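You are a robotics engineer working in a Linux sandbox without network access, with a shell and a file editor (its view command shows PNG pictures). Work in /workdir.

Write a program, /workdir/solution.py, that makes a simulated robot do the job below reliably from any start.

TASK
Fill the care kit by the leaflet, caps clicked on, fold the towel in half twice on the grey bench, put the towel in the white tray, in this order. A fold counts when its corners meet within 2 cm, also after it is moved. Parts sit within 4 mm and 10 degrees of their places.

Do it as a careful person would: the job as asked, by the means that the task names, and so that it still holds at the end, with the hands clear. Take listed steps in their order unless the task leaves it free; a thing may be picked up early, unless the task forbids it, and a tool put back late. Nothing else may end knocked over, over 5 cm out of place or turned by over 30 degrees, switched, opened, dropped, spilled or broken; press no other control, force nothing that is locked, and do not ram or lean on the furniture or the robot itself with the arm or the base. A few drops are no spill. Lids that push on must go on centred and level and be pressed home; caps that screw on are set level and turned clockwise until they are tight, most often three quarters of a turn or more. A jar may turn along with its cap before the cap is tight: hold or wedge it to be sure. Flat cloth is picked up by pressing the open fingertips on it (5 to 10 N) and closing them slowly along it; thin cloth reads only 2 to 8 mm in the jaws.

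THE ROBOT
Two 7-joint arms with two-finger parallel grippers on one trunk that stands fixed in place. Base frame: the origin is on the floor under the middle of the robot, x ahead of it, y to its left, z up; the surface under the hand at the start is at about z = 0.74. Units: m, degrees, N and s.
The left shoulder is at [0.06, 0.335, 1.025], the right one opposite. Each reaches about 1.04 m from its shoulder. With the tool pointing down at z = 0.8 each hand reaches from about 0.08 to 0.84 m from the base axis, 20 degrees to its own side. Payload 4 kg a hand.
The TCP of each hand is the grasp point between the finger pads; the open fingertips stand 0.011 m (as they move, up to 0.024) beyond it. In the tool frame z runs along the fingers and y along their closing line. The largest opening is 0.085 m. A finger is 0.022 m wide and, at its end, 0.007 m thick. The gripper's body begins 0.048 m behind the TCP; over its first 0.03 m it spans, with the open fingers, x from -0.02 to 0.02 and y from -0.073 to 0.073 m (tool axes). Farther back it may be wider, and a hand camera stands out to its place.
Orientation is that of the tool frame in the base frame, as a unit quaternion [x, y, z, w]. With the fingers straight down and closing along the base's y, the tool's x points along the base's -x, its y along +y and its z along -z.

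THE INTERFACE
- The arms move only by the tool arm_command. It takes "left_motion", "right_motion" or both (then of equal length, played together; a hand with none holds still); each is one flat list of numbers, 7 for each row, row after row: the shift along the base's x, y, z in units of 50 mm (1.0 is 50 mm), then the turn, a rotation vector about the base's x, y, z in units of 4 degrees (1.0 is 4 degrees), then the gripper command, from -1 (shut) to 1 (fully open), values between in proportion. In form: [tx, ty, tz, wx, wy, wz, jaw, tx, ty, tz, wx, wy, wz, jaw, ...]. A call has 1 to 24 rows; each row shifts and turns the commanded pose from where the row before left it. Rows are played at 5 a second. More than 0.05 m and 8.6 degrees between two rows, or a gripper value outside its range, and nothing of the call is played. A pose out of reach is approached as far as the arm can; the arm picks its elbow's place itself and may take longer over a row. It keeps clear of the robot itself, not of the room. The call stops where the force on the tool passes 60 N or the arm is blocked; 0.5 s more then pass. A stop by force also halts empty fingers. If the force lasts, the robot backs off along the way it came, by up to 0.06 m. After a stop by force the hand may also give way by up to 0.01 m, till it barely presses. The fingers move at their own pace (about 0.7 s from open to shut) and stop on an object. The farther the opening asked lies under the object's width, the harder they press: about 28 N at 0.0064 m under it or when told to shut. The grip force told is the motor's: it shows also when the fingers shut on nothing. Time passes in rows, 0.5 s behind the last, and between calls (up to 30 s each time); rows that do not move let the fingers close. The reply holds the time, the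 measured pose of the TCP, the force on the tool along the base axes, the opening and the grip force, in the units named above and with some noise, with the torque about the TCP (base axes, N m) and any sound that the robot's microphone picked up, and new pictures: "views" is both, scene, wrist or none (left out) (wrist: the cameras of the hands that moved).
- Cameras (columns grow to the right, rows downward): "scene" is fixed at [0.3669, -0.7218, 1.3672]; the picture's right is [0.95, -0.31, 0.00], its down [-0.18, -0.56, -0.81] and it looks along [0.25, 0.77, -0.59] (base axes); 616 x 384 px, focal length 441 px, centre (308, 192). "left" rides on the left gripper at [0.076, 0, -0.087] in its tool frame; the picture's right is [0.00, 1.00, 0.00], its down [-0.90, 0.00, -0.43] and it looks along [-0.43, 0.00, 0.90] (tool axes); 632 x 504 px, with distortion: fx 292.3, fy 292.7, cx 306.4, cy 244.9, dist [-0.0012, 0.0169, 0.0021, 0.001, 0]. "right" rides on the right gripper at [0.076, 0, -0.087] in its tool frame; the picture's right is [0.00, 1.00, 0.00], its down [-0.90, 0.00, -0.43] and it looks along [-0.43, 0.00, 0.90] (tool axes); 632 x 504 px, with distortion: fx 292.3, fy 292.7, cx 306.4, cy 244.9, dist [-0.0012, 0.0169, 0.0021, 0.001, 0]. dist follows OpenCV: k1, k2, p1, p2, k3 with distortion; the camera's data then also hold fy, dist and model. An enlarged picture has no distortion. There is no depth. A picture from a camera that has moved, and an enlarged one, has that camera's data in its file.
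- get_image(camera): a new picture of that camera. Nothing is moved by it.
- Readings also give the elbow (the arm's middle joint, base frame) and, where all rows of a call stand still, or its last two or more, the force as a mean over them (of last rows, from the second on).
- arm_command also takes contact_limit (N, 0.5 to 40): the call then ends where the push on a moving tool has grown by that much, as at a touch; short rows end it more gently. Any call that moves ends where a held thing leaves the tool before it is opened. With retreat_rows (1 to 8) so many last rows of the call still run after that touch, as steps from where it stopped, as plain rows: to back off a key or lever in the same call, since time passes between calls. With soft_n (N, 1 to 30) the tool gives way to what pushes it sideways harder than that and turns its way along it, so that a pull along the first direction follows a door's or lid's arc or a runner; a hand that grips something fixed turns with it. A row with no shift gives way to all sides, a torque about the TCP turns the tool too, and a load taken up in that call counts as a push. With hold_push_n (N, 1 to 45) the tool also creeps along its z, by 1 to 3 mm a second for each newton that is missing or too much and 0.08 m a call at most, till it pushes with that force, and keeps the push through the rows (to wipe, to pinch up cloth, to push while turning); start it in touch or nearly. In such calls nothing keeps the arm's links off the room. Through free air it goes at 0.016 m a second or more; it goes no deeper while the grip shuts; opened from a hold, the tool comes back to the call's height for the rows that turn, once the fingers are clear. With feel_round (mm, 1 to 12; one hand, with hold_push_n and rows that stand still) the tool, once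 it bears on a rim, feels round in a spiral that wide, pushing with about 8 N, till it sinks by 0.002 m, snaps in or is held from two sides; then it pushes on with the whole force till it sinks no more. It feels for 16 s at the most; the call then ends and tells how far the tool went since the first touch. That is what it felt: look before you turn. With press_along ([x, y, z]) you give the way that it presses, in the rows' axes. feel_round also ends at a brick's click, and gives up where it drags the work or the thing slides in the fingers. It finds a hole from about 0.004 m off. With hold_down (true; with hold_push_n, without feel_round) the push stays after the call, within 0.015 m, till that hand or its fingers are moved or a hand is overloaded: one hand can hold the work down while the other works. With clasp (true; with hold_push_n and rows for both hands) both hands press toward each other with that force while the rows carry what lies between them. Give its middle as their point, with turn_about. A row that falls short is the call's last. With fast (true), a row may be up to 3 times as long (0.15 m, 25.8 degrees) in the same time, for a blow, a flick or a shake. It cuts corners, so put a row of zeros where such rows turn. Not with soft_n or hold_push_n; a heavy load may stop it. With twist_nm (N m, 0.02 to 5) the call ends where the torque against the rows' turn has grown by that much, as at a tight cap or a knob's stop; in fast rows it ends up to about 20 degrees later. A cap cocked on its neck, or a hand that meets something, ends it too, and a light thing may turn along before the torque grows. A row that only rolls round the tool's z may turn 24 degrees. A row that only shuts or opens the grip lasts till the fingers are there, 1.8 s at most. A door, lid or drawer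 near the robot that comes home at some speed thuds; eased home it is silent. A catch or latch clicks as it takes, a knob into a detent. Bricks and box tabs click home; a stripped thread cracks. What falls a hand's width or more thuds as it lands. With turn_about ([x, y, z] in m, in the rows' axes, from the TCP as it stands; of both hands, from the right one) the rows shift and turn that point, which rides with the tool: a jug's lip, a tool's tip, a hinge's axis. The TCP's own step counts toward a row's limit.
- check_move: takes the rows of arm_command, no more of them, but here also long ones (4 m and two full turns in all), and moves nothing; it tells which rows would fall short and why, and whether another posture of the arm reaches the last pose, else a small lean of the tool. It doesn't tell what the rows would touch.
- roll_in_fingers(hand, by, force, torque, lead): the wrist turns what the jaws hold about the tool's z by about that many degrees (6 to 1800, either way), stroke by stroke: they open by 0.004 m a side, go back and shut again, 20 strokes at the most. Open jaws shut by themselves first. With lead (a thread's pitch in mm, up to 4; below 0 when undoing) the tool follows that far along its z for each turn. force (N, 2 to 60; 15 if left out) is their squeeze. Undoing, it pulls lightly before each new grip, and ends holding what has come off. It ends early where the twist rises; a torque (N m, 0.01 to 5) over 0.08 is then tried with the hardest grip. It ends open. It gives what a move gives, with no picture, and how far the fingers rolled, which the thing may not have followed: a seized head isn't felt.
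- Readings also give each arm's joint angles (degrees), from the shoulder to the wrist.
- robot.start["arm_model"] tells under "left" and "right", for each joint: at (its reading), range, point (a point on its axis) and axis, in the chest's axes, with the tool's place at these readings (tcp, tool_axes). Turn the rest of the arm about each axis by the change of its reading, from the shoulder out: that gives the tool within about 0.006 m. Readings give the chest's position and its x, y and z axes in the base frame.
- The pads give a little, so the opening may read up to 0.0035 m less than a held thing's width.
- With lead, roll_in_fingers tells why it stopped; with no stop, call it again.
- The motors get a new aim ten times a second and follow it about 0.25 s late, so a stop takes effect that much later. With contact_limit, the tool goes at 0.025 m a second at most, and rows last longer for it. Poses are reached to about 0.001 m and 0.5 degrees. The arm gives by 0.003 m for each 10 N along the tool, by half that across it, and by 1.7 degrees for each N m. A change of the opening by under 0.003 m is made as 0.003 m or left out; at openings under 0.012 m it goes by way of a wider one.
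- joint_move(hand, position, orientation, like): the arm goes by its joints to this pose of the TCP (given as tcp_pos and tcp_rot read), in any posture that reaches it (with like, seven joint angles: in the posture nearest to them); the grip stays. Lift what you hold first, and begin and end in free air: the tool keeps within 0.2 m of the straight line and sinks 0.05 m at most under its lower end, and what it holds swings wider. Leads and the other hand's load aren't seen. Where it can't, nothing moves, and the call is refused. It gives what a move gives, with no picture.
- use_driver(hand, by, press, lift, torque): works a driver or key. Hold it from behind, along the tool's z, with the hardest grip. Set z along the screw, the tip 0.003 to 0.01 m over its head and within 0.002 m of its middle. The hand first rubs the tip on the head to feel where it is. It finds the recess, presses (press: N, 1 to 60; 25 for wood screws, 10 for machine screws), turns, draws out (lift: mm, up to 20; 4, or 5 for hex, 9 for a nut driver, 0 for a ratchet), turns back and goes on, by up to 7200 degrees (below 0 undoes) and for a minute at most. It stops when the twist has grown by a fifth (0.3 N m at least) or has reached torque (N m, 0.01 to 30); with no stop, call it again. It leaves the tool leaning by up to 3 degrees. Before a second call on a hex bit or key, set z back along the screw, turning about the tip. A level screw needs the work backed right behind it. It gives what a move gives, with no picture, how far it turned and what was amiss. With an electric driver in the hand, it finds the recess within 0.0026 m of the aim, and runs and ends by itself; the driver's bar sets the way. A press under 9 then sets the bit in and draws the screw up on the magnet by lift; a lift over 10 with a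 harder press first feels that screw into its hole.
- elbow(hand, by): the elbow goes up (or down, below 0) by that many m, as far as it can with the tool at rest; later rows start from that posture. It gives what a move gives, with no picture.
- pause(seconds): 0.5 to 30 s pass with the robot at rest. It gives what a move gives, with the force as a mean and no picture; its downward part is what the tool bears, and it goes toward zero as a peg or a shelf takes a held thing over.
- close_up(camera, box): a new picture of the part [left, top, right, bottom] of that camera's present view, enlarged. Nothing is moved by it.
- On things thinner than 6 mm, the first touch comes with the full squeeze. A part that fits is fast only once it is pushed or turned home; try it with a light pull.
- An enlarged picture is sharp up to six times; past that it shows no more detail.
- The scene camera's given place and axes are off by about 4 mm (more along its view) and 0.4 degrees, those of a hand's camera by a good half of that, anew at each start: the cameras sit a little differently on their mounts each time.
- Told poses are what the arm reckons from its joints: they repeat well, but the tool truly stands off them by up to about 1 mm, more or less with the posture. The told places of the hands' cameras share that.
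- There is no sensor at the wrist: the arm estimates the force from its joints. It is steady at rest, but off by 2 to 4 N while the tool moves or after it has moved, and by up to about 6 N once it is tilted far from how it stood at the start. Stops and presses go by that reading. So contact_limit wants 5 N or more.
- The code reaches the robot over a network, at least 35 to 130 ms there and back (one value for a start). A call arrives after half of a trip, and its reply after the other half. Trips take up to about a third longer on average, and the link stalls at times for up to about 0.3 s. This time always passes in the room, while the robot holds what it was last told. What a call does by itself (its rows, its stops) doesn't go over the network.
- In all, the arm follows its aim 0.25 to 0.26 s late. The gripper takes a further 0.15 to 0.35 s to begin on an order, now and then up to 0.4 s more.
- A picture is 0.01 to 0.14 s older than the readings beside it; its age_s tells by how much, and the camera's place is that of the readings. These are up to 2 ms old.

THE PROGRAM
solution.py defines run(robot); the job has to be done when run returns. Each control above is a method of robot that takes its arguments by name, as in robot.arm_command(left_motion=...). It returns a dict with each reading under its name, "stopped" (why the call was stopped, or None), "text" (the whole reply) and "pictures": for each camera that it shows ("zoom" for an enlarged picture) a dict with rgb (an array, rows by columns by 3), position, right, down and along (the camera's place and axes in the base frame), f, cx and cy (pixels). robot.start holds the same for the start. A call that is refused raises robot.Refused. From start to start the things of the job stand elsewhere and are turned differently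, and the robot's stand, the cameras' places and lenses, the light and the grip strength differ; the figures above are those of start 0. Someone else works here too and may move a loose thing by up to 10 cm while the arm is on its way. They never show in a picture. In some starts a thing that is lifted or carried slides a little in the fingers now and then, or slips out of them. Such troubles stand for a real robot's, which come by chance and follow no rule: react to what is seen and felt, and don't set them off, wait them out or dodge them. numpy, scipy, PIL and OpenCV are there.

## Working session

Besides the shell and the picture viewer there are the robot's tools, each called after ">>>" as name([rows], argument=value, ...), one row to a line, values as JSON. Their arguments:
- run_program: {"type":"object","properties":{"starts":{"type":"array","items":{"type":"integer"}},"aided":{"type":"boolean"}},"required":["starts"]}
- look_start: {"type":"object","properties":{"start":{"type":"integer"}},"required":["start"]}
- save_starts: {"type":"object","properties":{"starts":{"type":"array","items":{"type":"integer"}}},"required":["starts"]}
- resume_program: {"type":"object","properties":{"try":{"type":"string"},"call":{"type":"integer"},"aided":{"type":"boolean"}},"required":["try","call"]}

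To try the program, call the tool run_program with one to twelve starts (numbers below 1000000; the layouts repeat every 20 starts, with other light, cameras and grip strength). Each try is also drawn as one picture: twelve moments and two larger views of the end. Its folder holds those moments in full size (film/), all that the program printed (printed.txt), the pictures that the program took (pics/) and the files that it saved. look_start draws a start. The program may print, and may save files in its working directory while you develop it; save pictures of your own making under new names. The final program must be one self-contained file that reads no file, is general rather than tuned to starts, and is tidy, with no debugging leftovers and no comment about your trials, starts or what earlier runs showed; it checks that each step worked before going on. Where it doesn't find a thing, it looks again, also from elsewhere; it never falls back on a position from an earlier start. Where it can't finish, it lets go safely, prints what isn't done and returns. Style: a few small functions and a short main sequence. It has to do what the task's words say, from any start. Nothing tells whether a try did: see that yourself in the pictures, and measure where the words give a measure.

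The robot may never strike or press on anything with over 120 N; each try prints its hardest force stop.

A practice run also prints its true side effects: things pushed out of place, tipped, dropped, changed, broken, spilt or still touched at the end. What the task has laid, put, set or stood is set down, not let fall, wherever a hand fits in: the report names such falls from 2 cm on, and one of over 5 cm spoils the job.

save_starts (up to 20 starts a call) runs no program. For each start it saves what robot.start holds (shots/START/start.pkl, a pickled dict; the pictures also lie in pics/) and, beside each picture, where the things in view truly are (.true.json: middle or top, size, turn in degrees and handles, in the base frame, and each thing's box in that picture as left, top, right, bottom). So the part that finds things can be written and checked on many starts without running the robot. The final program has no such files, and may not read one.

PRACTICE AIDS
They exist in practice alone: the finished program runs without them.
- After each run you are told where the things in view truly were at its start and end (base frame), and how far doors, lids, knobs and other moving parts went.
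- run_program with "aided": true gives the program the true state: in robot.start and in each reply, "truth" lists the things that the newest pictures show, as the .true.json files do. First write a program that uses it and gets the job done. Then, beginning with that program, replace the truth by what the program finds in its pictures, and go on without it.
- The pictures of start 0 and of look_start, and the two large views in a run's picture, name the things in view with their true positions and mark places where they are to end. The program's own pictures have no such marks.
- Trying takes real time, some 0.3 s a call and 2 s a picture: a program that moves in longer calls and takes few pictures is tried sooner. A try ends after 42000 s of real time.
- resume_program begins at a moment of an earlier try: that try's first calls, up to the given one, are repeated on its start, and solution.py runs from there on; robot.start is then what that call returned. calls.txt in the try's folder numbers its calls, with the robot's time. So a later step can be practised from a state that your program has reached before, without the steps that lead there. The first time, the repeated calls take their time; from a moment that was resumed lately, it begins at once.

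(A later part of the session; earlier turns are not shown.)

```bash
cd /workdir; cat src/d_fold.py
```

```text
class Pinches:
    """Both hands upright on a line of the towel. The line's angle is the bearing from the right hand to the left."""
    length = TOWEL_SIDE - BITE

    def __init__(self, centre, angle, span, end_centre):
        self.span, self.turn, self.room = span, {}, 0.155
        for hand in HANDS:
            ends = [(a, easy_yaw(hand, self.point(hand, c, a))) for c, a in ((centre, angle), (end_centre, 90))]
            twist = {turn: max(abs(a + turn - easy) for a, easy in ends) for turn in range(-360, 541, 180)}
            outward = [turn for turn in twist if (turn % 360 == 180) == (hand == "left") and twist[turn] < 140]
            turn = min(outward or twist, key=twist.get)
            self.turn[hand] = min([turn + skew for skew in (0, 15, -15, 30, -30, 45, -45)], key=lambda t: max(
                18, np.linalg.norm(level_pose(hand, self.point(hand, centre, angle), 0.0, angle + t, BITE)[4:6])))
            self.room = self.room if outward else 0.22

    def point(self, hand, centre, angle):
        return centre + SIDE[hand] * self.span / 2 * heading(angle)

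    def poses(self, centre, angle, up, opening=0.0, tilt=(0.0, 0.0)):
        """The hands lean apart as they need room."""
        apart = np.clip((self.room - self.span) * 160, 0, 18)
        return {h: level_pose(h, self.point(h, centre, angle), up, angle + turn, opening,
                              tilt - SIDE[h] * apart * heading(angle + turn) * np.sign(heading(turn)[0]))
                for h, turn in self.turn.items()}

    def hanging(self, x, y, up):
        return self.poses(np.array([x, y - 0.4 * max(0.26 - self.span, 0.0)]), 90, up, tilt=X * np.clip((x - 0.26) * 200, -20, 0))


class Faces:
    """Both hands on the corners of an edge, which they hold from the sides by its faces."""
    length = TOWEL_SIDE - AHEAD
    span = TOWEL_SIDE - 2 * DEPTH - 0.012

    def poses(self, centre, angle, up, turned):
        """The hands roll, so that the towel leaves them ahead (turned 0), downward (1) or backward (2)."""
        tilt = TILT + np.interp(turned, [0.0, 1.0, 1.5], [0, 10, -5])
        return {h: easy_face_pose(h, centre + SIDE[h] * self.span / 2 * heading(angle), up, angle - 90, tilt, 80 * turned, 8 * turned)
                for h in HANDS}

    def hanging(self, x, y, up):
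        return self.poses(np.array([x, y]), 90, up, 1.0)


def laying_way(centre, diagonal):
    """Poses of the right hand, which holds the folded towel by its corners, from over a place in the tray till it lies there."""
    end = centre - (DIAGONAL / 2 - STRADDLE) * heading(diagonal)
    return [{"right": level_pose("right", end + along * heading(diagonal), FLOOR_Z - BENCH_Z + up, diagonal + 180)}
            for along, up in ((0.16, 0.3), (0.19, 0.195), (0.165, 0.172), (0.115, 0.135), (0.06, 0.085), (0.02, 0.035), (0.0, 0.003))]


class Towel:
    def __init__(self, arms):
        self.arms = arms
        self.front = self.left = self.spot = None

    # ------------------------------------------------------------ looking

    def view(self, target, distance, yaw, lean=9.0, off_axis=16.5, outward=None, **others):
        """The left hand's picture of a place on the bench."""
        p = within_reach("left", view_pose("left", at_height(target, BENCH_Z), distance, yaw, lean, off_axis), outward)
        self.arms.move({"left": p, **others}, step=0.05, rest=1, views="wrist")
        return self.arms.seen("left")

    def survey_bench(self):
        """Measure the bench's front and left edges, and the left camera's mounting."""
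        for target, yaw in (((0.42, 0.28), 270), ((0.35, 0.25), 180), ((0.45, 0.5), 270), ((0.45, 0.1), 270)):
            pictures = [self.view(target, 0.52, yaw)]
            guess = find_bench(pictures[0])
            if guess is None:
                continue
            pictures += [self.view(guess[:2] + place, 0.26, yaw, 0, 20, X)
                         for place, yaw in (((0.14, -0.05), 270), ((0.07, -0.1), 180), ((0.14, -0.06), 90))]
            corner, mount, share = fit_edges(bench_edges, [dict(p, rgb=p["rgb"][..., 2:].repeat(3, axis=2)) for p in pictures],
                                             guess, np.zeros(6), 0.012)
            print("bench", corner.round(4).tolist(), (mount * 1000).round(1), round(share, 2))
            if share > 0.6:
                self.arms.mount["left"] = mount
                self.front, self.left = from_frame(corner, [0.0, -0.15])[0], from_frame(corner, [0.12, 0.0])[1]
                self.spot = np.array([np.clip(0.36, self.front + 0.035, self.front + 0.085) + TOWEL_SIDE / 2, self.left - 0.17])
                return
        raise Failed("the bench's edges were not found")

    def park(self, y):
        """The right hand's waiting pose. A twisted arm is lifted and brought there at once."""
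        arms, p = self.arms, pose([0.48, y, BENCH_Z + 0.28], 205)
        if arms.twisted("right"):
            here = arms.pose["right"]
            arms.go("right", within_reach("right", changed(here, -0.04 * np.r_[Y, 0.0], z=max(here[2], BENCH_Z + 0.22), opening=OPEN)), step=0.05)
            arms.untwist("right", p)
        return p

    def shape(self, picture, centre, half):
        """Outline and area of the towel round a place. Beyond the bench's edges, the floor is of a warm colour too."""
        plan = Plan(centre, half, 0.001, BENCH_Z + 0.003)
        on_bench = (plan.points[..., 0] > self.front + 0.003) & (plan.points[..., 1] < self.left - 0.003)
        return outline(plan, plan.draw(picture, warmth(picture)) > np.where(on_bench, 0.45, 0.85))

    def shape_below(self, place, distance):
        """The towel's outline round a place, seen from straight above."""
        points = self.shape(self.view(place, distance, 270, 0, 20, X), place, 0.7 * distance)[0]
        self.note("find")
        if points is None:
            raise Spoilt("the towel is not where it should be")
        return points

    def look(self, centre, room=0.0):
        """Outline and area of the towel, seen from above."""
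        yaw = min((180, 270), key=lambda y: abs(y - self.arms.pose["left"][3]))
        picture = self.view(centre, 0.45, yaw, right=self.park(min(centre[1] - 0.38, -0.25) - room))
        self.arms.untwist("right")
        return self.shape(picture, centre, 0.35)

    def locate(self):
        """The towel's outline and area from right above it. It is looked for where it is laid out, then round about."""
        for place in self.spot + [(0.0, -0.02), (0.0, -0.25), (0.2, 0.0), (-0.15, 0.0)]:
            points, area = self.look(place)
            if area > 0.004:
                middle = points.mean(axis=0)
                return self.look(middle) if np.linalg.norm(middle - place) > 0.08 else (points, area)
        raise Failed("the towel was not found on the bench")

    def find(self, corner, reach):
        """The corner as it is seen from straight above."""
        tip = tip_near(self.shape_below(corner.point(0.02, 0.02), 0.24), corner.place, heading(corner.angle - SIDE[corner.hand] * 45), reach)
        if tip is None:
            raise Spoilt("a corner is not where it should be")
        return Corner(corner.hand, tip.place, wrap(bearing(tip.inward) + SIDE[corner.hand] * 45))

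    # ------------------------------------------------------------ handling cloth

    def sweep(self, poses, opening, sides):
        """Work the fingers slowly to an opening while one fingertip of each hand keeps its place."""
        paths, steps = {}, int(max(abs(opening - p[6]) for p in poses.values()) / 0.007) + 1
        for h, p in poses.items():
            gaps = p[6] + np.clip(np.arange(-1, steps + 2) / steps, 0, 1) * (opening - p[6])
            sway = 0.0006 * rotation(p).apply([1.0, 0.0, 0.0])
            paths[h] = [changed(opened(p, gaps[k], sides[h]), sway * (k % 2), opening=gaps[k + 1]) for k in range(steps + 2)]
        if self.arms.play(paths):
            self.arms.move({h: path[-1] for h, path in paths.items()}, rest=2)

    def press(self, poses, force):
        """Set the fingertips down. Returns the poses in which they press with that force."""
        arms = self.arms
        arms.move({h: changed(p, 0.025 * UP) for h, p in poses.items()}, step=0.025, rest=2)
        free = {h: arms.force(h)[2] for h in poses}
        poses = {h: changed(p, -(0.001 + 0.0003 * force) * UP) for h, p in poses.items()}
        arms.move({h: changed(p, 0.012 * UP) for h, p in poses.items()}, poses, step=0.02, rest=2)
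        return {h: changed(p, np.clip((arms.force(h)[2] - free[h] - force) * 0.0003, -0.003, 0.006) * UP) for h, p in poses.items()}

    def glide(self, *goals, speed=0.02, rest=0, **options):
        """Move through the goals with a gentle start and stop, so that the towel does not swing."""
        hands = list(goals[0])
        nodes = np.array([[self.arms.pose[h] for h in hands]] + [[goal[h] for h in hands] for goal in goals])
        spans = np.abs(np.diff(nodes, axis=0))
        cost = np.maximum(np.linalg.norm(spans[..., :3], axis=-1) / speed,
                          (spans[..., 3] + np.linalg.norm(spans[..., 4:6], axis=-1)) / 8).max(axis=1)
        run = np.r_[0, np.cumsum(cost + 1e-6)]
        pace = np.r_[np.convolve(np.ones(int(np.ceil(run[-1]))), np.ones(4) / 4), np.zeros(rest)]
        reached = np.cumsum(pace) / pace.sum() * run[-1]
        return self.arms.play({h: [np.array([np.interp(r, run, column) for column in nodes[:, k].T]) for r in reached]
                               for k, h in enumerate(hands)}, **options)

    def gripping(self, hand):
        return self.arms.pose[hand][6] == 0.0 and self.arms.width(hand) > 0.0005

    def carry(self, *goals, **options):
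        """Glide with the towel in every hand that moves."""
        why = self.glide(*goals, **options)
        if why or not all(map(self.gripping, goals[0])):
            raise Spoilt(why or "the towel is not in the fingers")

    def let_go(self, hands, opening):
        """Open the fingers, draw them back and go up."""
        arms = self.arms
        arms.move({h: changed(arms.pose[h], opening=opening) for h in hands}, rest=1)
        back = {h: changed(arms.pose[h], -0.05 * rotation(arms.pose[h]).apply(UP)) for h in hands}
        arms.move(back, {h: within_reach(h, changed(p, 0.05 * UP)) for h, p in back.items()}, step=0.025)

    def withdraw(self, uppers, way=0.035, rise=0.003):
        """Lift the upper fingers, which are on these sides, and draw the lower ones out from under the towel."""
        arms = self.arms
        self.sweep({h: arms.pose[h] for h in uppers}, 0.018, {h: -side for h, side in uppers.items()})
        back = {h: within_reach(h, changed(arms.pose[h], at_height(-way * unit(arms.pose[h][4:6]), rise))) for h in uppers}
        arms.move(back, step=0.012)
        arms.move({h: within_reach(h, changed(p, 0.08 * UP)) for h, p in back.items()}, rest=1)
        self.note("off")

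    def put_down(self):
        """Let go of the towel, in the middle of the free part of the bench if the hands hold it up, and go up."""
        arms = self.arms
        shut = [h for h in HANDS if arms.pose[h][6] == 0.0]
        ends = [fingertip(arms.pose[h]) for h in shut if self.gripping(h)]
        if any(end[2] > BENCH_Z + 0.04 for end in ends):
            middle = np.mean(ends, axis=0)
            shift = at_height(self.spot - middle[:2], 0.0)
            self.glide(*[{h: within_reach(h, changed(arms.pose[h], step)) for h in shut} for step in (
                0.04 * UP, shift - 0.06 * np.r_[X, 0.0] + 0.04 * UP, shift + np.r_[0.06 * X, BENCH_Z + 0.05 - middle[2]])], speed=0.03)
        if shut:
            self.let_go(shut, 0.05)

    def push(self, stops, force):
        """Set the left hand's open fingertips on the towel and take it through the stops, each a dict of poses by hand."""
        arms, start = self.arms, stops[0]["left"]
        arms.go("left", changed(start, 0.1 * UP), step=0.05)
        arms.untwist("left")
        sunk = self.press({"left": start}, force)["left"][:3] - start[:3]
        self.glide(*[dict(stop, left=changed(stop["left"], sunk)) for stop in stops], speed=0.015)
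        arms.go("left", changed(stops[-1]["left"], 0.02 * UP), changed(stops[-1]["left"], 0.08 * UP), step=0.03)
        self.note("slid")

    def at_edge(self, x, out, up, opening, tilt=FLAT):
        """The left hand, held nearly flat, with the end of its lower pad so far out from the bench's left edge."""
        return face_pose("left", np.array([x, self.left + out]), up, 0.0, opening, tilt)

    def shut_left(self, x, layers):
        """Slide the left hand's lower finger along the bench's edge and shut. If what it gets is not as thick as so many layers,
        it lets go again. Returns whether it holds them."""
        arms = self.arms
        arms.go("left", self.at_edge(x, LIP, 0.001, arms.pose["left"][6]), step=0.012, rest=1)
        self.note("under")
        self.sweep({"left": arms.pose["left"]}, 0.0, {"left": -1.0})
        arms.go("left", arms.pose["left"], rest=1)
        self.note("gripped")
        if THICKNESS[layers][0] < arms.width("left") < THICKNESS[layers][1]:
            return True
        self.sweep({"left": arms.pose["left"]}, 0.03, {"left": -1.0})
        arms.go("left", *[self.at_edge(x, out, up, 0.07, tilt) for out, up, tilt in CLEAR_OF_EDGE[::-1]], step=0.025)
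        return False

    def take_left(self, x, layers):
        """Get a finger under what sticks out over the left edge, well beyond the corner, which may droop, and grip at x."""
        *clear, low, level = [self.at_edge(x + PLOUGH, out, up, 0.07, tilt) for out, up, tilt in CLEAR_OF_EDGE + ((LIP, -0.033, FLAT), (LIP, 0.001, FLAT))]
        self.arms.go("left", *clear, step=0.04)
        self.arms.go("left", low, level, step=0.012)
        return self.shut_left(x, layers)

    def take_over_edge(self, corner, layers, follow=None):
        """Pull the near left corner out over the bench's left edge and take all its layers by their faces.
        A right hand that holds the towel follows by the pose that follow gives. Returns the corner's place."""
        end = Corner("left", np.array([max(corner.place[0], 0.31, self.front + 0.05), self.left + OVERHANG]), 0.0)
        for _ in range(3):
            stops = [{"left": pad_pose(c, layers)} for c in (corner, end)]
            if follow:
                stops[0]["right"], stops[1]["right"] = self.arms.pose["right"], follow(end)
            self.push(stops, 6.0)
            points = self.shape_below(end.point(0.02, 0.035), 0.24)
            x = points[np.abs(points[:, 1] - self.left + 0.012) < 0.012, 0].min(initial=end.place[0])
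            y = points[np.abs(points[:, 0] - x - 0.035) < 0.035, 1].max(initial=-9.0)
            print("   edge", round(x - end.place[0], 3), "overhang", round(y - self.left, 3))
            if y < self.left - 0.08 or abs(x - end.place[0]) > 0.05:
                break
            if 0.011 < y - self.left < 0.04 and self.take_left(x + self.ahead(layers), layers):
                return np.array([x, end.place[1]])
            corner = Corner("left", np.array([x, y + 0.006]), 0.0)
        raise Spoilt("the left hand did not get the towel's edge")

    def ahead(self, layers):
        return AHEAD

    def uncurl(self, x, tilt=-5):
        """Bend the edge that the left hand holds upward, against a crease that would make the corner stand up after the fold."""
        roll = [{"left": self.at_edge(x, LIP, up, 0.0, t)} for up, t in np.linspace((0.001, FLAT), (0.006, tilt), 6)]
        self.carry(*roll[1:], *roll[::-1])
        self.note("uncurled")

    def take_right(self, corner):
        """The left hand pinches the right side edge up. The right hand looks at the corner that then hangs free
        from two sides, and shuts on it."""
        arms, yaw = self.arms, 270 + corner.angle
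        pinch = touch_pose(corner.point(0.07 + BITE / 2, 0.028), PLY, yaw, (0.0, 0.0), BITE)
        lifted = touch_pose(corner.point(0.065, 0.028), 0.095, yaw, -35 * heading(corner.angle + 90), 0.0)
        tip = at_height(corner.point(0.03, -0.017), BENCH_Z + 0.035)

        def round_tip(back, *shifts):
            p = face_pose("right", tip, 0.0, corner.angle, 0.0, 55, -65, back)
            return [changed(p, tip + rotation(p).apply(np.add([AHEAD, 0.0, DEPTH], shift)) - fingertip(p), opening=0.07) for shift in shifts]

        wait, *views = eased("right", lambda back: round_tip(back, (0.03, 0.0, -0.13), (-0.01, 0.025, -0.07), (-0.01, -0.025, -0.07)))
        arms.move({"left": changed(pinch, 0.08 * UP), "right": wait}, step=0.05)
        self.sweep(self.press({"left": pinch}, PRESS), 0.0, {"left": -1.0})
        self.carry({"left": lifted})
        pictures, pixels = [], []
        for view in views:
            arms.go("right", view, step=0.025, rest=2, views="wrist")
            self.note("flank")
            wide = arms.seen("right")
            pictures.append(arms.close_up("right", wide, tip, 0.055))
            pixels.append(lowest_point(pictures[-1], bench_colour(wide), tip, 0.05))
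        expected, (tip, miss) = tip, triangulate(pictures, pixels, tip)
        print("   flank", ((tip - expected) * 1000).round().tolist(), round(miss * 1000, 1))
        self.note("tip", tip)
        if miss > 0.004 or np.linalg.norm(tip - expected) > 0.05 or tip[2] < BENCH_Z + 0.01:
            raise Spoilt("no corner hangs from the left hand")
        before, grip = eased("right", lambda back: round_tip(back, (0.0, 0.0, -0.05), (0.0, 0.0, 0.0)))
        arms.go("right", before, grip, step=0.015, rest=1, contact_limit=15)
        arms.go("right", changed(grip, opening=0.0), rest=1)
        self.note("rightgrip")
        self.let_go(["left"], 0.04)
        self.carry({"right": easy_face_pose("right", corner.point(AHEAD - 0.01, DEPTH + 0.01), 0.022, corner.angle)})

    # ------------------------------------------------------------ spreading

    def raised(self, hold, centre, angle):
        """The way up from two pinches to where the towel hangs free."""
        top = np.array([self.front + 0.08, self.spot[1]])
        return [hold.poses(centre + share * (top - centre), angle + share * (90 - angle), up)
                for share, up in ((0.3, 0.16), (0.65, 0.26))] + [hold.hanging(*top, hold.length + 0.047)]

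    def approach(self, hold, centre, angle):
        """The way to just above two pinches."""
        poses = hold.poses(centre, angle, 0.1, BITE)
        return {h: within_reach(h, changed(p, at_height(0.03 * SIDE[h] * heading(angle), 0.08))) for h, p in poses.items()}, poses

    def choose_grip(self, options, skip):
        """The best pair of tips that the hands can take and lay out, after skipping so many."""
        usable = []
        for worth, grip in options[:12]:
            centre, angle, span, _ = grip.line()
            hold = Pinches(centre, angle, span, self.spot)
            ok = self.arms.reaches(*self.approach(hold, centre, angle), hold.poses(centre, angle, 0.0, BITE), *self.raised(hold, centre, angle))
            print("option", round(worth, 2), (centre * 1000).round().tolist(), round(angle), round(span, 3), hold.turn, ok)
            usable += [(grip, hold)] * ok
            if len(usable) > skip:
                break
        if not usable:
            raise Failed("the towel shows no edge that the hands can take")
        return usable[-1]

    def comb(self, hold):
        """Pull the hanging towel taut between the hands, and draw it onto the bench over the front edge."""
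        arms, y, top = self.arms, self.spot[1], hold.length + 0.047
        self.note("lifted")
        before = hold.span - np.linalg.norm(fingertip(arms.pose["left"]) - fingertip(arms.pose["right"]))
        hold.span += 0.12
        arms.move(hold.hanging(self.front + 0.08, y, top), step=0.005, contact_limit=5)
        hold.span = before + np.linalg.norm(fingertip(arms.pose["left"]) - fingertip(arms.pose["right"])) - 0.005
        print("span", round(hold.span, 3))
        self.carry(hold.hanging(self.front + 0.06, y, top))
        self.carry(*[hold.hanging(self.front + x, y, up) for x, up in ((-0.035, top - 0.02), (-0.035, top - 0.11), (0.12, 0.09))],
                   hold.hanging(self.spot[0] - TOWEL_SIDE / 2 + hold.length - 0.015, y, 0.055), rest=1)
        self.note("drawn")

    def lay_out(self, grip, hold):
        """Pinch the towel up by two tips, comb it and let go. The inner fingers keep their place as they shut."""
        arms = self.arms
        above, near = self.approach(hold, *grip.line()[:2])
        arms.move(above, step=0.05)
        for hand in HANDS:
            arms.untwist(hand)
        arms.move(near, step=0.05, rest=2, views="wrist")
        grip.ends = {h: t.quality > 0.1 and tip_near(self.shape(arms.seen(h), t.place, 0.16)[0], t.place, t.inward, 0.015) or t
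                     for h, t in grip.ends.items()}
        centre, angle, hold.span, inward = grip.line()
        poses = self.press(hold.poses(centre, angle, PLY / 2, BITE, inward * np.degrees(PLY / BITE)), PRESS)
        self.note("pressed")
        self.sweep(poses, 0.0, {h: np.round(rotation(p).apply([0.0, 1.0, 0.0])[:2] @ inward * 0.7) for h, p in poses.items()})
        self.note("shut")
        hold.span -= 0.008
        self.carry(hold.poses(centre + inward * BITE / 2, angle, 0.04), speed=0.02)
        self.carry(*self.raised(hold, centre, angle), speed=0.04)
        self.comb(hold)
        self.glide(hold.hanging(arms.pose["left"][0] + 0.02, self.spot[1], 0.005), rest=1)
        self.let_go(HANDS, 0.06)

    def spread(self):
        """Lay the towel out till its near corners are clean. Returns them."""
        best, stalled, combed = 0.0, 0, False
        for _ in range(4):
            points, area = self.locate()
            self.note(f"look area {area:.4f}")
            best, stalled = max(best, area), 0 if area > best + 0.003 or area > 0.078 else stalled + 1
            found = [t for t in tips(points) if t.place[0] > self.front + 0.003 and t.place[1] < self.left - 0.003]
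            print([((t.place * 1000).round().tolist(), round(t.angle), round(float(t.quality), 2)) for t in found if t.angle < 125])
            corners = near_corners(points, found)
            if corners and area > 0.052:
                return corners
            try:
                self.lay_out(*self.choose_grip(ranked(points, found, combed), stalled // 2 % 2))
                combed = True
            except Spoilt as trouble:
                print("SPOILT", trouble)
                self.put_down()
                combed = False
        raise Failed("the towel could not be spread out")

    # ------------------------------------------------------------ folding

    def take_edge(self, left, right):
        """Take the near corners by their faces, the right one first, and lift the towel."""
        arms, hold = self.arms, Faces()
        self.take_right(self.find(right, 0.03))
        self.note("right off")
        self.take_over_edge(self.find(left, 0.1), 1, lambda end: easy_face_pose("right", end.point(AHEAD, 0.262), 0.022, 0.0))
        self.note("left off")
        ends = [fingertip(arms.pose[h])[:2] for h in HANDS]
        centre, angle, top = np.mean(ends, axis=0), bearing(ends[0] - ends[1]), np.array([self.front + 0.08, self.spot[1]])
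        self.carry({h: changed(arms.pose[h], 0.015 * UP) for h in HANDS}, hold.poses(centre, angle, 0.04, 0.0))
        self.note("held")
        self.carry(*[hold.poses(centre + share * (top - centre), angle + share * (90 - angle), up, turned)
                     for share, up, turned in ((0.3, 0.16, 0.8), (1.0, hold.length + 0.047, 1.0))], speed=0.04)
        return hold

    def first_fold(self, hold, again=False):
        """Draw the towel onto the bench and lay its far edge, which the hands hold, onto the near one. If its corners
        are not clean, it is laid back. The hands stop short by what the corners creep on when they are let go."""
        arms, radius = self.arms, TOWEL_SIDE / 2 - AHEAD
        self.comb(hold)
        near = {h: fingertip(arms.pose[h])[:2] + (0.045 - hold.length) * X + SIDE[h] * 0.02 * Y for h in HANDS}
        uneven = (hold.span + 0.005 + 2 * DEPTH - TOWEL_SIDE) / 2

        def arc(turn):
            left, right = near["left"] + 0.008 * X, near["right"] - 0.007 * X
            along, ahead = unit(left - right), AHEAD + radius * (1 + heading(turn)[0])
            return hold.poses((left + right) / 2 - ahead * across(along) + uneven * along, bearing(along),
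                              0.011 + 0.7 * radius * heading(turn)[1], np.interp(turn, [8, 45, 75, 170], [1.5, 1.0, 1.0, 0.0]))

        for turns, reach in (((45, 60, 75, 90, 105), 0.09), ((120, 140), 0.04)):
            self.carry(*map(arc, turns), rest=1, views="wrist")
            self.note("arc")
            seen = {h: outermost(self.shape(arms.seen(h), near[h], 0.16)[0], Corner(h, near[h], 0.0), reach) for h in HANDS}
            near = {h: place for h, (place, _) in seen.items()}
            self.note("near", seen)
        if max(gap for _, gap in seen.values()) > 0.013 or not 0.272 < np.linalg.norm(near["left"] - near["right"]) < 0.31 \
                or abs(uneven) > 0.008 or again:
            self.carry(*map(arc, (120, 90, 60, 45, 25, 8)), speed=0.03)
            raise Spoilt("the corners are not clean")
        self.carry(arc(155), arc(168), arc(180), speed=0.012, rest=1)
        self.note("landed")
        self.withdraw(SIDE)

    def second_fold(self):
        """Pull the left end over the bench's edge, grip its middle and lay it onto the right end. Returns the corners there."""
        arms = self.arms
        points, area = self.look(self.spot - 0.075 * X, 0.3)
        corners = quad(points)
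        self.note("FOLD1")
        print("quad", (corners * 1000).round().tolist(), np.round(cv2.minAreaRect((points * 1000).astype(np.float32))[1]), round(area, 4))
        angle = bearing(corners[0] - corners[1]) - 90
        end = self.take_over_edge(Corner("left", self.find(Corner("left", corners[0], angle), 0.03).place, angle), 2)
        self.to_middle(end)
        self.note("left off")
        start, near = fingertip(arms.pose["left"])[:2], end - TOWEL_SIDE * Y + 0.012 * Y

        def arc(turn):
            angle, share = bearing(end - near) - 90, (1 - heading(turn)[0]) / 2
            goal = Corner("right", near, angle).point(MIDDLE - 0.002, end[1] - start[1] + 0.008)
            return {"left": face_pose("left", start + share * (goal - start), 0.014 + 0.1 * heading(turn)[1], angle * turn / 180, 0.0,
                                      np.clip(90 - turn, -40, FLAT))}

        self.carry(*map(arc, range(15, 106, 15)), rest=1, views="wrist")
        self.note("arc2")
        seen = tip_near(self.shape(arms.seen("left"), near, 0.16)[0], near, unit(X + Y), 0.06)
        near = seen.place if seen else near
        self.note("stack", near)
        self.carry(*map(arc, range(120, 181, 15)), speed=0.015, rest=1)
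        self.note("over")
        self.withdraw({"left": -1.0})
        return Corner("right", near, bearing(end - near) - 90)

    def to_middle(self, end):
        self.uncurl(end[0] + AHEAD)
        self.sweep({"left": self.arms.pose["left"]}, 0.028, {"left": -1.0})
        if not self.shut_left(end[0] + MIDDLE, 2):
            raise Spoilt("the left hand did not get the towel's end")

    # ------------------------------------------------------------ stowing

    def pat(self, xy, floor, yaw):
        """Press the folded towel flat at a place with the right hand's shut fingertips."""
        p = level_pose("right", xy, floor + 4 * PLY, yaw)
        self.arms.go("right", changed(p, 0.06 * UP), step=0.05)
        self.press({"right": p}, 12.0)
        self.arms.go("right", changed(p, 0.02 * UP), changed(p, 0.06 * UP), step=0.03, rest=1)
        self.note("patted")

    def pick_folded(self, corners):
        """The right hand presses the four corners flat, and shuts across them so that they rise in one pleat."""
        arms = self.arms
        corners = self.find(corners, 0.04)
        self.note("FOLD2")
        diagonal, yaw = heading(corners.angle + 45), corners.angle + 225
        arms.go("left", pose([0.42, self.left + 0.12, BENCH_Z + 0.3], 240), step=0.05)
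        self.pat(corners.place + 0.016 * diagonal, 0.0, yaw)
        grip = level_pose("right", corners.place + STRADDLE * diagonal, 0.0, yaw, OPEN)
        arms.go("right", changed(grip, 0.06 * UP))
        self.sweep(self.press({"right": grip}, 5.0), 0.0, {"right": 0.0})
        self.note("straddled")
        self.carry(*[{"right": level_pose("right", corners.place + along * diagonal, up, yaw)}
                     for along, up in ((0.035, 0.03), (0.08, 0.12), (0.13, 0.2), (0.13, 0.3))], speed=0.03)
        self.note("hung")

    def lay_in(self, tray):
        """Lay the towel that hangs in the right hand into the tray's empty part, with its corners away from the foam."""
        arms, centre = self.arms, from_frame(tray, POCKET)
        easy = easy_yaw("right", centre) - 180
        diagonal = easy + min((wrap(tray[2] + side - easy) for side in (45, 135)), key=abs)
        way = laying_way(centre, diagonal)
        self.carry(way[0], speed=0.03, rest=2)
        self.note("overtray")
        self.carry(*way[1:], speed=0.018, rest=1)
        self.note("laid")
        self.sweep({"right": arms.pose["right"]}, 0.06, {"right": 0.0})
        arms.go("right", changed(arms.pose["right"], 0.06 * UP), step=0.02, rest=1)
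        self.note("freed")
        self.flatten(centre - DIAGONAL / 2 * heading(diagonal), diagonal)

    def flatten(self, corner, diagonal):
        """Pat the pleat flat."""
        for along in (0.04, 0.016):
            self.pat(corner + along * heading(diagonal), FLOOR_Z - BENCH_Z, diagonal + 180)
```

```bash
cd /workdir; cat src/a_base.py; cat src/e_main.py
```

```text
"""Fill the care kit, fold the towel twice and lay it in the tray."""
import itertools

import cv2
import numpy as np
from scipy import ndimage
from scipy.optimize import least_squares
from scipy.spatial.transform import Rotation

HANDS = ("left", "right")
SIDE = {"left": 1.0, "right": -1.0}
SHOULDER = {"left": np.array([0.06, 0.335, 1.025]), "right": np.array([0.06, -0.335, 1.025])}
WRIST_TO_TCP = 0.31
ARM_FOLDED, ARM_REACH = 0.262, 0.715
UPPER_ARM, FOREARM = 0.42, 0.315
OPEN = 0.085
BENCH_Z = 0.74
CAMERA_IN_TOOL = np.array([0.076, 0.0, -0.087])
CAMERA_PITCH = 25.5
UP = np.array([0.0, 0.0, 1.0])
FINGERS_DOWN = Rotation.from_quat([0.0, 1.0, 0.0, 0.0])
FELL_SHORT = "the arm fell short"
STEPS = ("fill the kit", "fold the towel twice", "put the towel in the tray")


class Failed(Exception):
    """A step of the job cannot be finished."""


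# ---------------------------------------------------------------- geometry

def unit(v):
    return np.asarray(v, float) / max(np.linalg.norm(v), 1e-9)


def heading(degrees):
    return np.array([np.cos(np.radians(degrees)), np.sin(np.radians(degrees))])


def bearing(v):
    return float(np.degrees(np.arctan2(v[1], v[0])))


def wrap(degrees):
    return (degrees + 180.0) % 360.0 - 180.0


def across(v):
    return np.array([-v[1], v[0]])


def from_frame(frame, xy):
    """Base-frame places of points that are given in a frame (x, y, yaw)."""
    xy = np.asarray(xy, float)
    return frame[:2] + xy[..., :1] * heading(frame[2]) + xy[..., 1:2] * heading(frame[2] + 90)


def to_frame(frame, xy):
    return (np.asarray(xy)[..., :2] - frame[:2]) @ np.array([heading(frame[2]), heading(frame[2] + 90)]).T


def at_height(xy, z):
    xy = np.asarray(xy, float)[..., :2]
    return np.concatenate([xy, np.broadcast_to(z, xy.shape[:-1])[..., None]], axis=-1)


# ---------------------------------------------------------------- motion
# A pose is [x, y, z, yaw, lean x, lean y, opening]. The yaw is not wrapped, so that it also
# says which way round the wrist turns; at 180 the camera is on the far side of the hand.
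# The lean is the horizontal direction, in degrees, that the fingers point to.

def pose(position, yaw, lean=(0.0, 0.0), opening=OPEN):
    return np.array([*position, yaw, *lean, opening], float)


def changed(p, shift=(0.0, 0.0, 0.0), z=None, opening=None):
    p = p.copy()
    p[:3] += shift
    p[2] = p[2] if z is None else z
    p[6] = p[6] if opening is None else opening
    return p


def rotation(p):
    lean = Rotation.from_rotvec([p[5], -p[4], 0.0], degrees=True)
    return lean * Rotation.from_euler("z", p[3], degrees=True) * FINGERS_DOWN


def finger_length(opening):
    """How far the fingertips stand beyond the TCP; the linkage pushes them out as it shuts."""
    return np.sqrt(0.0575 ** 2 - (opening / 2 - 0.0055) ** 2) - 0.033


def easy_yaw(hand, xy):
    """The yaw at which the last joint is in the middle of its range."""
    return 180.0 + bearing(np.asarray(xy)[:2] - SHOULDER[hand][:2])


def stretch(hand, p, shifts=0.0):
    """Distance from the shoulder to the wrist, also with the pose shifted."""
    return np.linalg.norm(p[:3] + shifts - WRIST_TO_TCP * rotation(p).apply(UP) - SHOULDER[hand], axis=-1)


def at_ease(hand, p):
    """Whether the arm reaches a pose without standing its upper arm on end."""
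    return ARM_FOLDED + 0.01 < stretch(hand, p) < ARM_REACH and stretch(hand, p, -UPPER_ARM * UP) > FOREARM + 0.03


def within_reach(hand, p, outward=None):
    """The pose, with the fingers leant away from the shoulder or toward it as far as the arm needs."""
    p = p.copy()
    outward = unit(p[:2] - SHOULDER[hand][:2]) if outward is None else outward
    for _ in range(45):
        p[4:6] += outward * (int(stretch(hand, p) > ARM_REACH) - int(stretch(hand, p) < ARM_FOLDED))
    return p


def rows(start, path):
    """The rows of arm_command that lead from a pose through the poses of a path."""
    numbers = []
    for last, p in zip([start, *path], path):
        turn = (rotation(p) * rotation(last).inv()).as_rotvec(degrees=True)
        numbers += [*(p[:3] - last[:3]) / 0.05, *turn / 4, np.clip(2 * p[6] / OPEN - 1, -1, 1)]
    return [float(v) for v in numbers]


class Arms:
    """Keeps the commanded pose of both hands and turns poses into rows."""

    def __init__(self, robot):
        self.robot = robot
        self.reply = robot.start
        self.pose = {}
        self.mount = {hand: np.zeros(6) for hand in HANDS}
        for hand in HANDS:
            yaw = easy_yaw(hand, self.position(hand)) - SIDE[hand] * self.reply[hand + "_joint angles"][6]
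            self.pose[hand] = pose(self.position(hand), yaw, opening=min(self.width(hand), OPEN))
            self.sync(hand)

    def position(self, hand):
        return np.array(self.reply[hand + "_tcp_pos"])

    def force(self, hand):
        return np.array(self.reply[hand + "_force"])

    def width(self, hand):
        return self.reply[hand + "_gripper_width"]

    def sync(self, hand):
        """Take the measured pose as the commanded one."""
        old = self.pose[hand]
        turn = Rotation.from_quat(self.reply[hand + "_tcp_rot"])
        along = turn.apply(UP)
        lean = unit(along[:2]) * np.degrees(np.arccos(min(-along[2], 1.0)))
        rest = rotation(pose(UP, 0.0, lean)).inv() * turn
        yaw = -bearing(rest.apply([1.0, 0.0, 0.0]))
        self.pose[hand] = pose(self.position(hand), old[3] + wrap(yaw - old[3]), lean, old[6])

    def send(self, paths, options):
        """One call with a pose a row for each hand in paths. Returns why it did not get to their end, if so."""
        self.reply = self.robot.arm_command(**{h + "_motion": rows(self.pose[h], path) for h, path in paths.items()}, **options)
        self.pose.update({h: path[-1].copy() for h, path in paths.items()})
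        why = self.reply["stopped"] or (FELL_SHORT if any(map(self.astray, paths)) else None)
        for hand in paths if why else ():
            self.sync(hand)
        return why

    def play(self, paths, **options):
        """Play paths of any length; an arm that falls short gets a second try."""
        for first in range(0, len(next(iter(paths.values()))), 24):
            part = {h: path[first:first + 24] for h, path in paths.items()}
            why = self.send(part, options)
            if why == FELL_SHORT:
                print("   short", {h: ((self.pose[h] - path[-1])[:6] * [1000, 1000, 1000, 1, 1, 1]).round().tolist() for h, path in part.items()})
                again = self.lines([{h: path[-1] for h, path in part.items()}], 0.03, 2)
                why = self.send({h: path[:24] for h, path in again.items()}, options)
            if why:
                return why
        return None

    def astray(self, hand):
        """Whether the hand is off its commanded pose without pressing on something."""
        turn = Rotation.from_quat(self.reply[hand + "_tcp_rot"]) * rotation(self.pose[hand]).inv()
        off = np.linalg.norm(self.position(hand) - self.pose[hand][:3]) > 0.008 or turn.magnitude() > np.radians(6)
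        return off and np.linalg.norm(self.force(hand)) < 9

    def lines(self, goals, step, rest):
        """Paths that go straight through the goals, each a dict of poses by hand, then stand for rest rows."""
        paths = {hand: [self.pose[hand]] for hand in goals[0]}
        for goal in goals:
            spans = [np.abs(goal[hand] - path[-1]) for hand, path in paths.items()]
            count = max(max(np.linalg.norm(s[:3]) / step, (s[3] + np.linalg.norm(s[4:6])) / 8.4) for s in spans)
            for hand, path in paths.items():
                path += list(np.linspace(path[-1], goal[hand], max(int(np.ceil(count - 1e-6)), 1) + 1)[1:])
        return {hand: path[1:] + path[-1:] * rest for hand, path in paths.items()}

    def move(self, *goals, step=0.04, rest=0, **options):
        return self.play(self.lines(goals, step, rest), **options)

    def go(self, hand, *poses, **options):
        return self.move(*[{hand: p} for p in poses], **options)

    def reaches(self, *goals):
        """Whether the hands could go straight through the goals, eight at the most."""
        motions = {}
        for hand in goals[0]:
            nodes = [self.pose[hand]] + [goal[hand] for goal in goals]
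            motions[hand + "_motion"] = rows(nodes[0], [p for a, b in zip(nodes, nodes[1:]) for p in np.linspace(a, b, 4)[1:]])
        try:
            self.checked = self.robot.check_move(**motions)["text"]
            return "short" not in self.checked
        except self.robot.Refused:
            return False

    def twisted(self, hand):
        """Whether the arm has wound itself round its shoulder or has turned its wrist over."""
        joints, p = self.reply[hand + "_joint angles"], self.pose[hand]
        toward = -SIDE[hand] * bearing(p[:3] - WRIST_TO_TCP * rotation(p).apply(UP) - SHOULDER[hand])
        return joints[1] < 0 or abs(joints[0] - toward) > 75 or joints[5] < 0

    def untwist(self, hand, p=None):
        """If the arm is twisted, go by its joints to a pose, or to the present one, in the usual posture."""
        if not self.twisted(hand):
            return
        p = self.pose[hand] if p is None else p
        wrist = p[:3] - WRIST_TO_TCP * rotation(p).apply(UP)
        like = [-SIDE[hand] * bearing(wrist - SHOULDER[hand]) - 15, 25, -25, 100, 10, 60, SIDE[hand] * (easy_yaw(hand, wrist) - p[3])]
        print("untwist", hand, self.reply[hand + "_joint angles"])
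        try:
            self.reply = self.robot.joint_move(hand=hand, position=p[:3].tolist(), orientation=rotation(p).as_quat().tolist(),
                                               like=[float(np.clip(j, -170, 170)) for j in like])
        except self.robot.Refused as why:
            print("   now refused", why)
            return
        print("   now", self.reply[hand + "_joint angles"], self.reply["t"])
        self.pose[hand] = changed(p, opening=self.pose[hand][6])
        self.sync(hand)

    def seen(self, hand):
        """The hand's picture from the end of the last move."""
        picture = self.reply.get("pictures", {}).get(hand) or self.robot.get_image(camera=hand)["pictures"][hand]
        return remounted(picture, self.mount[hand])

    def close_up(self, hand, picture, point, half):
        """An enlarged picture of what lies within half of a point in the hand's present picture."""
        size = np.clip(half * picture["f"] / np.linalg.norm(point - picture["position"]), 40, 200) * np.array([1.25, 1.0])
        middle = np.clip(project(picture, point), size, picture["rgb"].shape[1::-1] - size)
        reply = self.robot.close_up(camera=hand, box=[int(v) for v in (*middle - size, *middle + size)])
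        return remounted(reply["pictures"]["zoom"], self.mount[hand])


# ---------------------------------------------------------------- pictures

def project(picture, points):
    """Pixels of points in the base frame."""
    d = np.asarray(points, float) - picture["position"]
    depth = np.maximum(d @ picture["along"], 1e-3)
    x, y = d @ picture["right"] / depth, d @ picture["down"] / depth
    if "dist" in picture:
        k1, k2, p1, p2, k3 = picture["dist"]
        r2 = np.minimum(x * x + y * y, 4.0)
        gain = 1 + r2 * (k1 + r2 * (k2 + r2 * k3))
        x, y = (x * gain + 2 * p1 * x * y + p2 * (r2 + 2 * x * x),
                y * gain + p1 * (r2 + 2 * y * y) + 2 * p2 * x * y)
    return np.stack([picture["cx"] + picture["f"] * x, picture["cy"] + picture.get("fy", picture["f"]) * y], axis=-1)


def triangulate(pictures, pixels, guess):
    """The point that is seen at a pixel of each picture, and by how much the lines of sight miss it."""
    def misses(point):
        return np.concatenate([(project(p, point) - pixel) / p["f"] * np.linalg.norm(guess - p["position"]) for p, pixel in zip(pictures, pixels)])

    fit = least_squares(misses, guess, method="lm")
    return fit.x, np.abs(fit.fun).max()


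def sample(image, pixels, outside=0.0):
    """Values of an image at pixels (rows by columns by 2) that count from the picture's corner."""
    pixels = (pixels - 0.5).astype(np.float32)
    return cv2.remap(image, pixels[..., 0], pixels[..., 1], cv2.INTER_LINEAR,
                     borderMode=cv2.BORDER_CONSTANT, borderValue=[outside] * 4)


class Plan:
    """A square grid on a level plane; the first index runs along x, the second along y."""

    def __init__(self, centre, half, cell, z):
        self.cell, self.z = cell, z
        self.size = 2 * int(round(half / cell)) + 1
        self.origin = np.asarray(centre, float)[:2] - cell * (self.size // 2)
        self.points = at_height(self.place(np.moveaxis(np.indices((self.size, self.size)), 0, -1)), z)

    def place(self, index):
        return self.origin + self.cell * np.asarray(index)

    def index(self, xy):
        return (np.asarray(xy)[..., :2] - self.origin) / self.cell

    def draw(self, picture, image, outside=0.0):
        return sample(image, project(picture, self.points), outside)


def remounted(picture, mount):
    """The picture with its camera shifted and turned in its own axes."""
    axes = np.array([picture["right"], picture["down"], picture["along"]])
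    right, down, along = Rotation.from_rotvec(mount[3:]).as_matrix().T @ axes
    return dict(picture, position=picture["position"] + mount[:3] @ axes, right=right, down=down, along=along)


def in_view(picture, pixels):
    """Which pixels lie in the picture and clear of the fingers."""
    rows, columns = picture["rgb"].shape[:2]
    fingers = (pixels[..., 1] > picture["cy"] + 25) & ("dist" in picture)
    return (pixels > 2).all(axis=-1) & (pixels < [columns - 2, rows - 2]).all(axis=-1) & ~fingers


def steps_seen(picture, frame, model, reach):
    """Where the steps from dark to light of a model (rows of x, y, z and the way to the light side) are seen:
    model points, pixels and normals in m a pixel. Also how many of the model's points were in view."""
    model = np.array(model)
    points = at_height(from_frame(frame, model), model[:, 2])
    outward = at_height(from_frame(frame * [0, 0, 1], model[:, 3:]), 0.0)
    offsets = np.linspace(-reach, reach, 41)
    lines = project(picture, points[:, None] + offsets[:, None] * outward[:, None])
    rise = np.gradient(sample(cv2.GaussianBlur(picture["rgb"].mean(axis=2), (0, 0), 0.7), lines), offsets, axis=1)
    peak = rise.argmax(axis=1)
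    weight = np.maximum(rise - 0.5 * rise.max(axis=1, keepdims=True), 0) * (np.abs(offsets - offsets[peak, None]) < 0.0015)
    found = points + outward * (weight @ offsets / (weight.sum(axis=1) + 1e-9))[:, None]
    pixels = project(picture, found)
    tangent = project(picture, found + 0.001 * np.cross(outward, UP)) - pixels
    scale = np.linalg.norm(found - picture["position"], axis=1) / picture["f"] / (np.linalg.norm(tangent, axis=1) + 1e-9)
    visible = in_view(picture, lines).all(axis=1)
    seen = visible & (peak > 1) & (peak < 39) & (rise.max(axis=1) > 12 * np.percentile(picture["rgb"][::8, ::8], 80))
    return model[seen, :3], pixels[seen], (tangent[:, ::-1] * [-1, 1] * scale[:, None])[seen], visible.sum()


def fit_edges(model_of, pictures, frame, mount, reach):
    """The frame of a thing with straight edges, the camera's mounting error (refined only from
    several pictures), and the share of the edges in view that agree with them."""
    steps = np.diag([0.001, 0.001, 0.4, 0.001, 0.001, 0.001, 0.003, 0.003, 0.003])[:9 if len(pictures) > 1 else 3]
    state = np.r_[frame, mount]
    for width in (reach, max(reach / 2, 0.003), 0.003, 0.002):
        edges = [steps_seen(remounted(p, state[3:]), state[:3], model_of(state[:3], p["position"]), width) for p in pictures]

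        def gaps(trial):
            return 1000 * np.concatenate([
                ((project(remounted(picture, trial[3:]), at_height(from_frame(trial, model), model[:, 2])) - pixels) * normals).sum(axis=1)
                for picture, (model, pixels, normals, _) in zip(pictures, edges)])

        def misfit(change):
            trial, soft = state + change @ steps, 200 * width
            return np.r_[soft * np.arctan(gaps(trial) / soft), 0.2 * change[:3], 500 * trial[3:6], 400 * trial[6:]]

        state = state + least_squares(misfit, np.zeros(len(steps)), max_nfev=15).x @ steps
    return state[:3], state[3:], np.sum(np.abs(gaps(state)) < 1.5) / (sum(edge[3] for edge in edges) + 15)


def bench_colour(picture):
    """The colour of the commonest plain, nearly grey surface in a picture."""
    rgb = cv2.GaussianBlur(picture["rgb"].astype(np.float32), (0, 0), 2)[::4, ::4].reshape(-1, 3) + 4
    tint = np.log(rgb[:, [0, 2]] / rgb[:, [1]])
    grey = (np.abs(tint).max(axis=1) < 0.28) & (rgb[:, 1] > 0.5 * np.percentile(rgb[:, 1], 90))
    if grey.sum() < 50:
        return np.full(3, 160.0)
    votes, *edges = np.histogram2d(*tint[grey].T, bins=56, range=[[-0.28, 0.28]] * 2)
    peak = np.unravel_index(ndimage.gaussian_filter(votes, 1.0).argmax(), votes.shape)
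    mode = np.array([edge[k] + 0.005 for edge, k in zip(edges, peak)])
    return np.median(rgb[grey & (np.abs(tint - mode).max(axis=1) < 0.04)], axis=0)


def balanced(picture, white=None, blur=0.8):
    """The picture's colours relative to the bench's."""
    rgb = cv2.GaussianBlur(picture["rgb"].astype(np.float32), (0, 0), blur) + 4
    return (rgb / (bench_colour(picture) if white is None else white)).astype(np.float32)


def view_pose(hand, target, distance, yaw, lean=0.0, off_axis=0.0, opening=OPEN):
    """A pose whose camera has the target off_axis degrees above the middle of its picture.
    The fingers lean toward the camera's side by lean degrees."""
    p = pose(UP, yaw, -lean * heading(yaw), opening)
    angle = np.radians(CAMERA_PITCH - off_axis)
    p[:3] = target - rotation(p).apply(CAMERA_IN_TOOL + distance * np.array([-np.sin(angle), 0.0, np.cos(angle)]))
    return p


# ---------------------------------------------------------------- the job

def fold_and_stow(towel, kit, undone):
    """Fold the towel twice and lay it in the tray. What goes wrong is put down and begun anew."""
    towel.survey_bench()
    for _ in range(4):
        undone[:] = STEPS[1:]
        try:
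            towel.first_fold(towel.take_edge(*towel.spread()))
            corners = towel.second_fold()
            undone.pop(0)
            tray = kit.locate_tray()
            towel.pick_folded(corners)
            towel.lay_in(tray)
            return undone.clear()
        except Spoilt as trouble:
            print("Beginning anew:", trouble)
            towel.put_down()
    raise Failed("the towel went wrong again and again")


def run(robot):
    arms = Arms(robot)
    kit, towel, undone = Kit(arms), Towel(arms), list(STEPS)
    try:
        kit.fill()
        fold_and_stow(towel, kit, undone)
    except (Failed, robot.Refused) as why:
        print(f"Not done: {', '.join(undone)} ({why}).")
```

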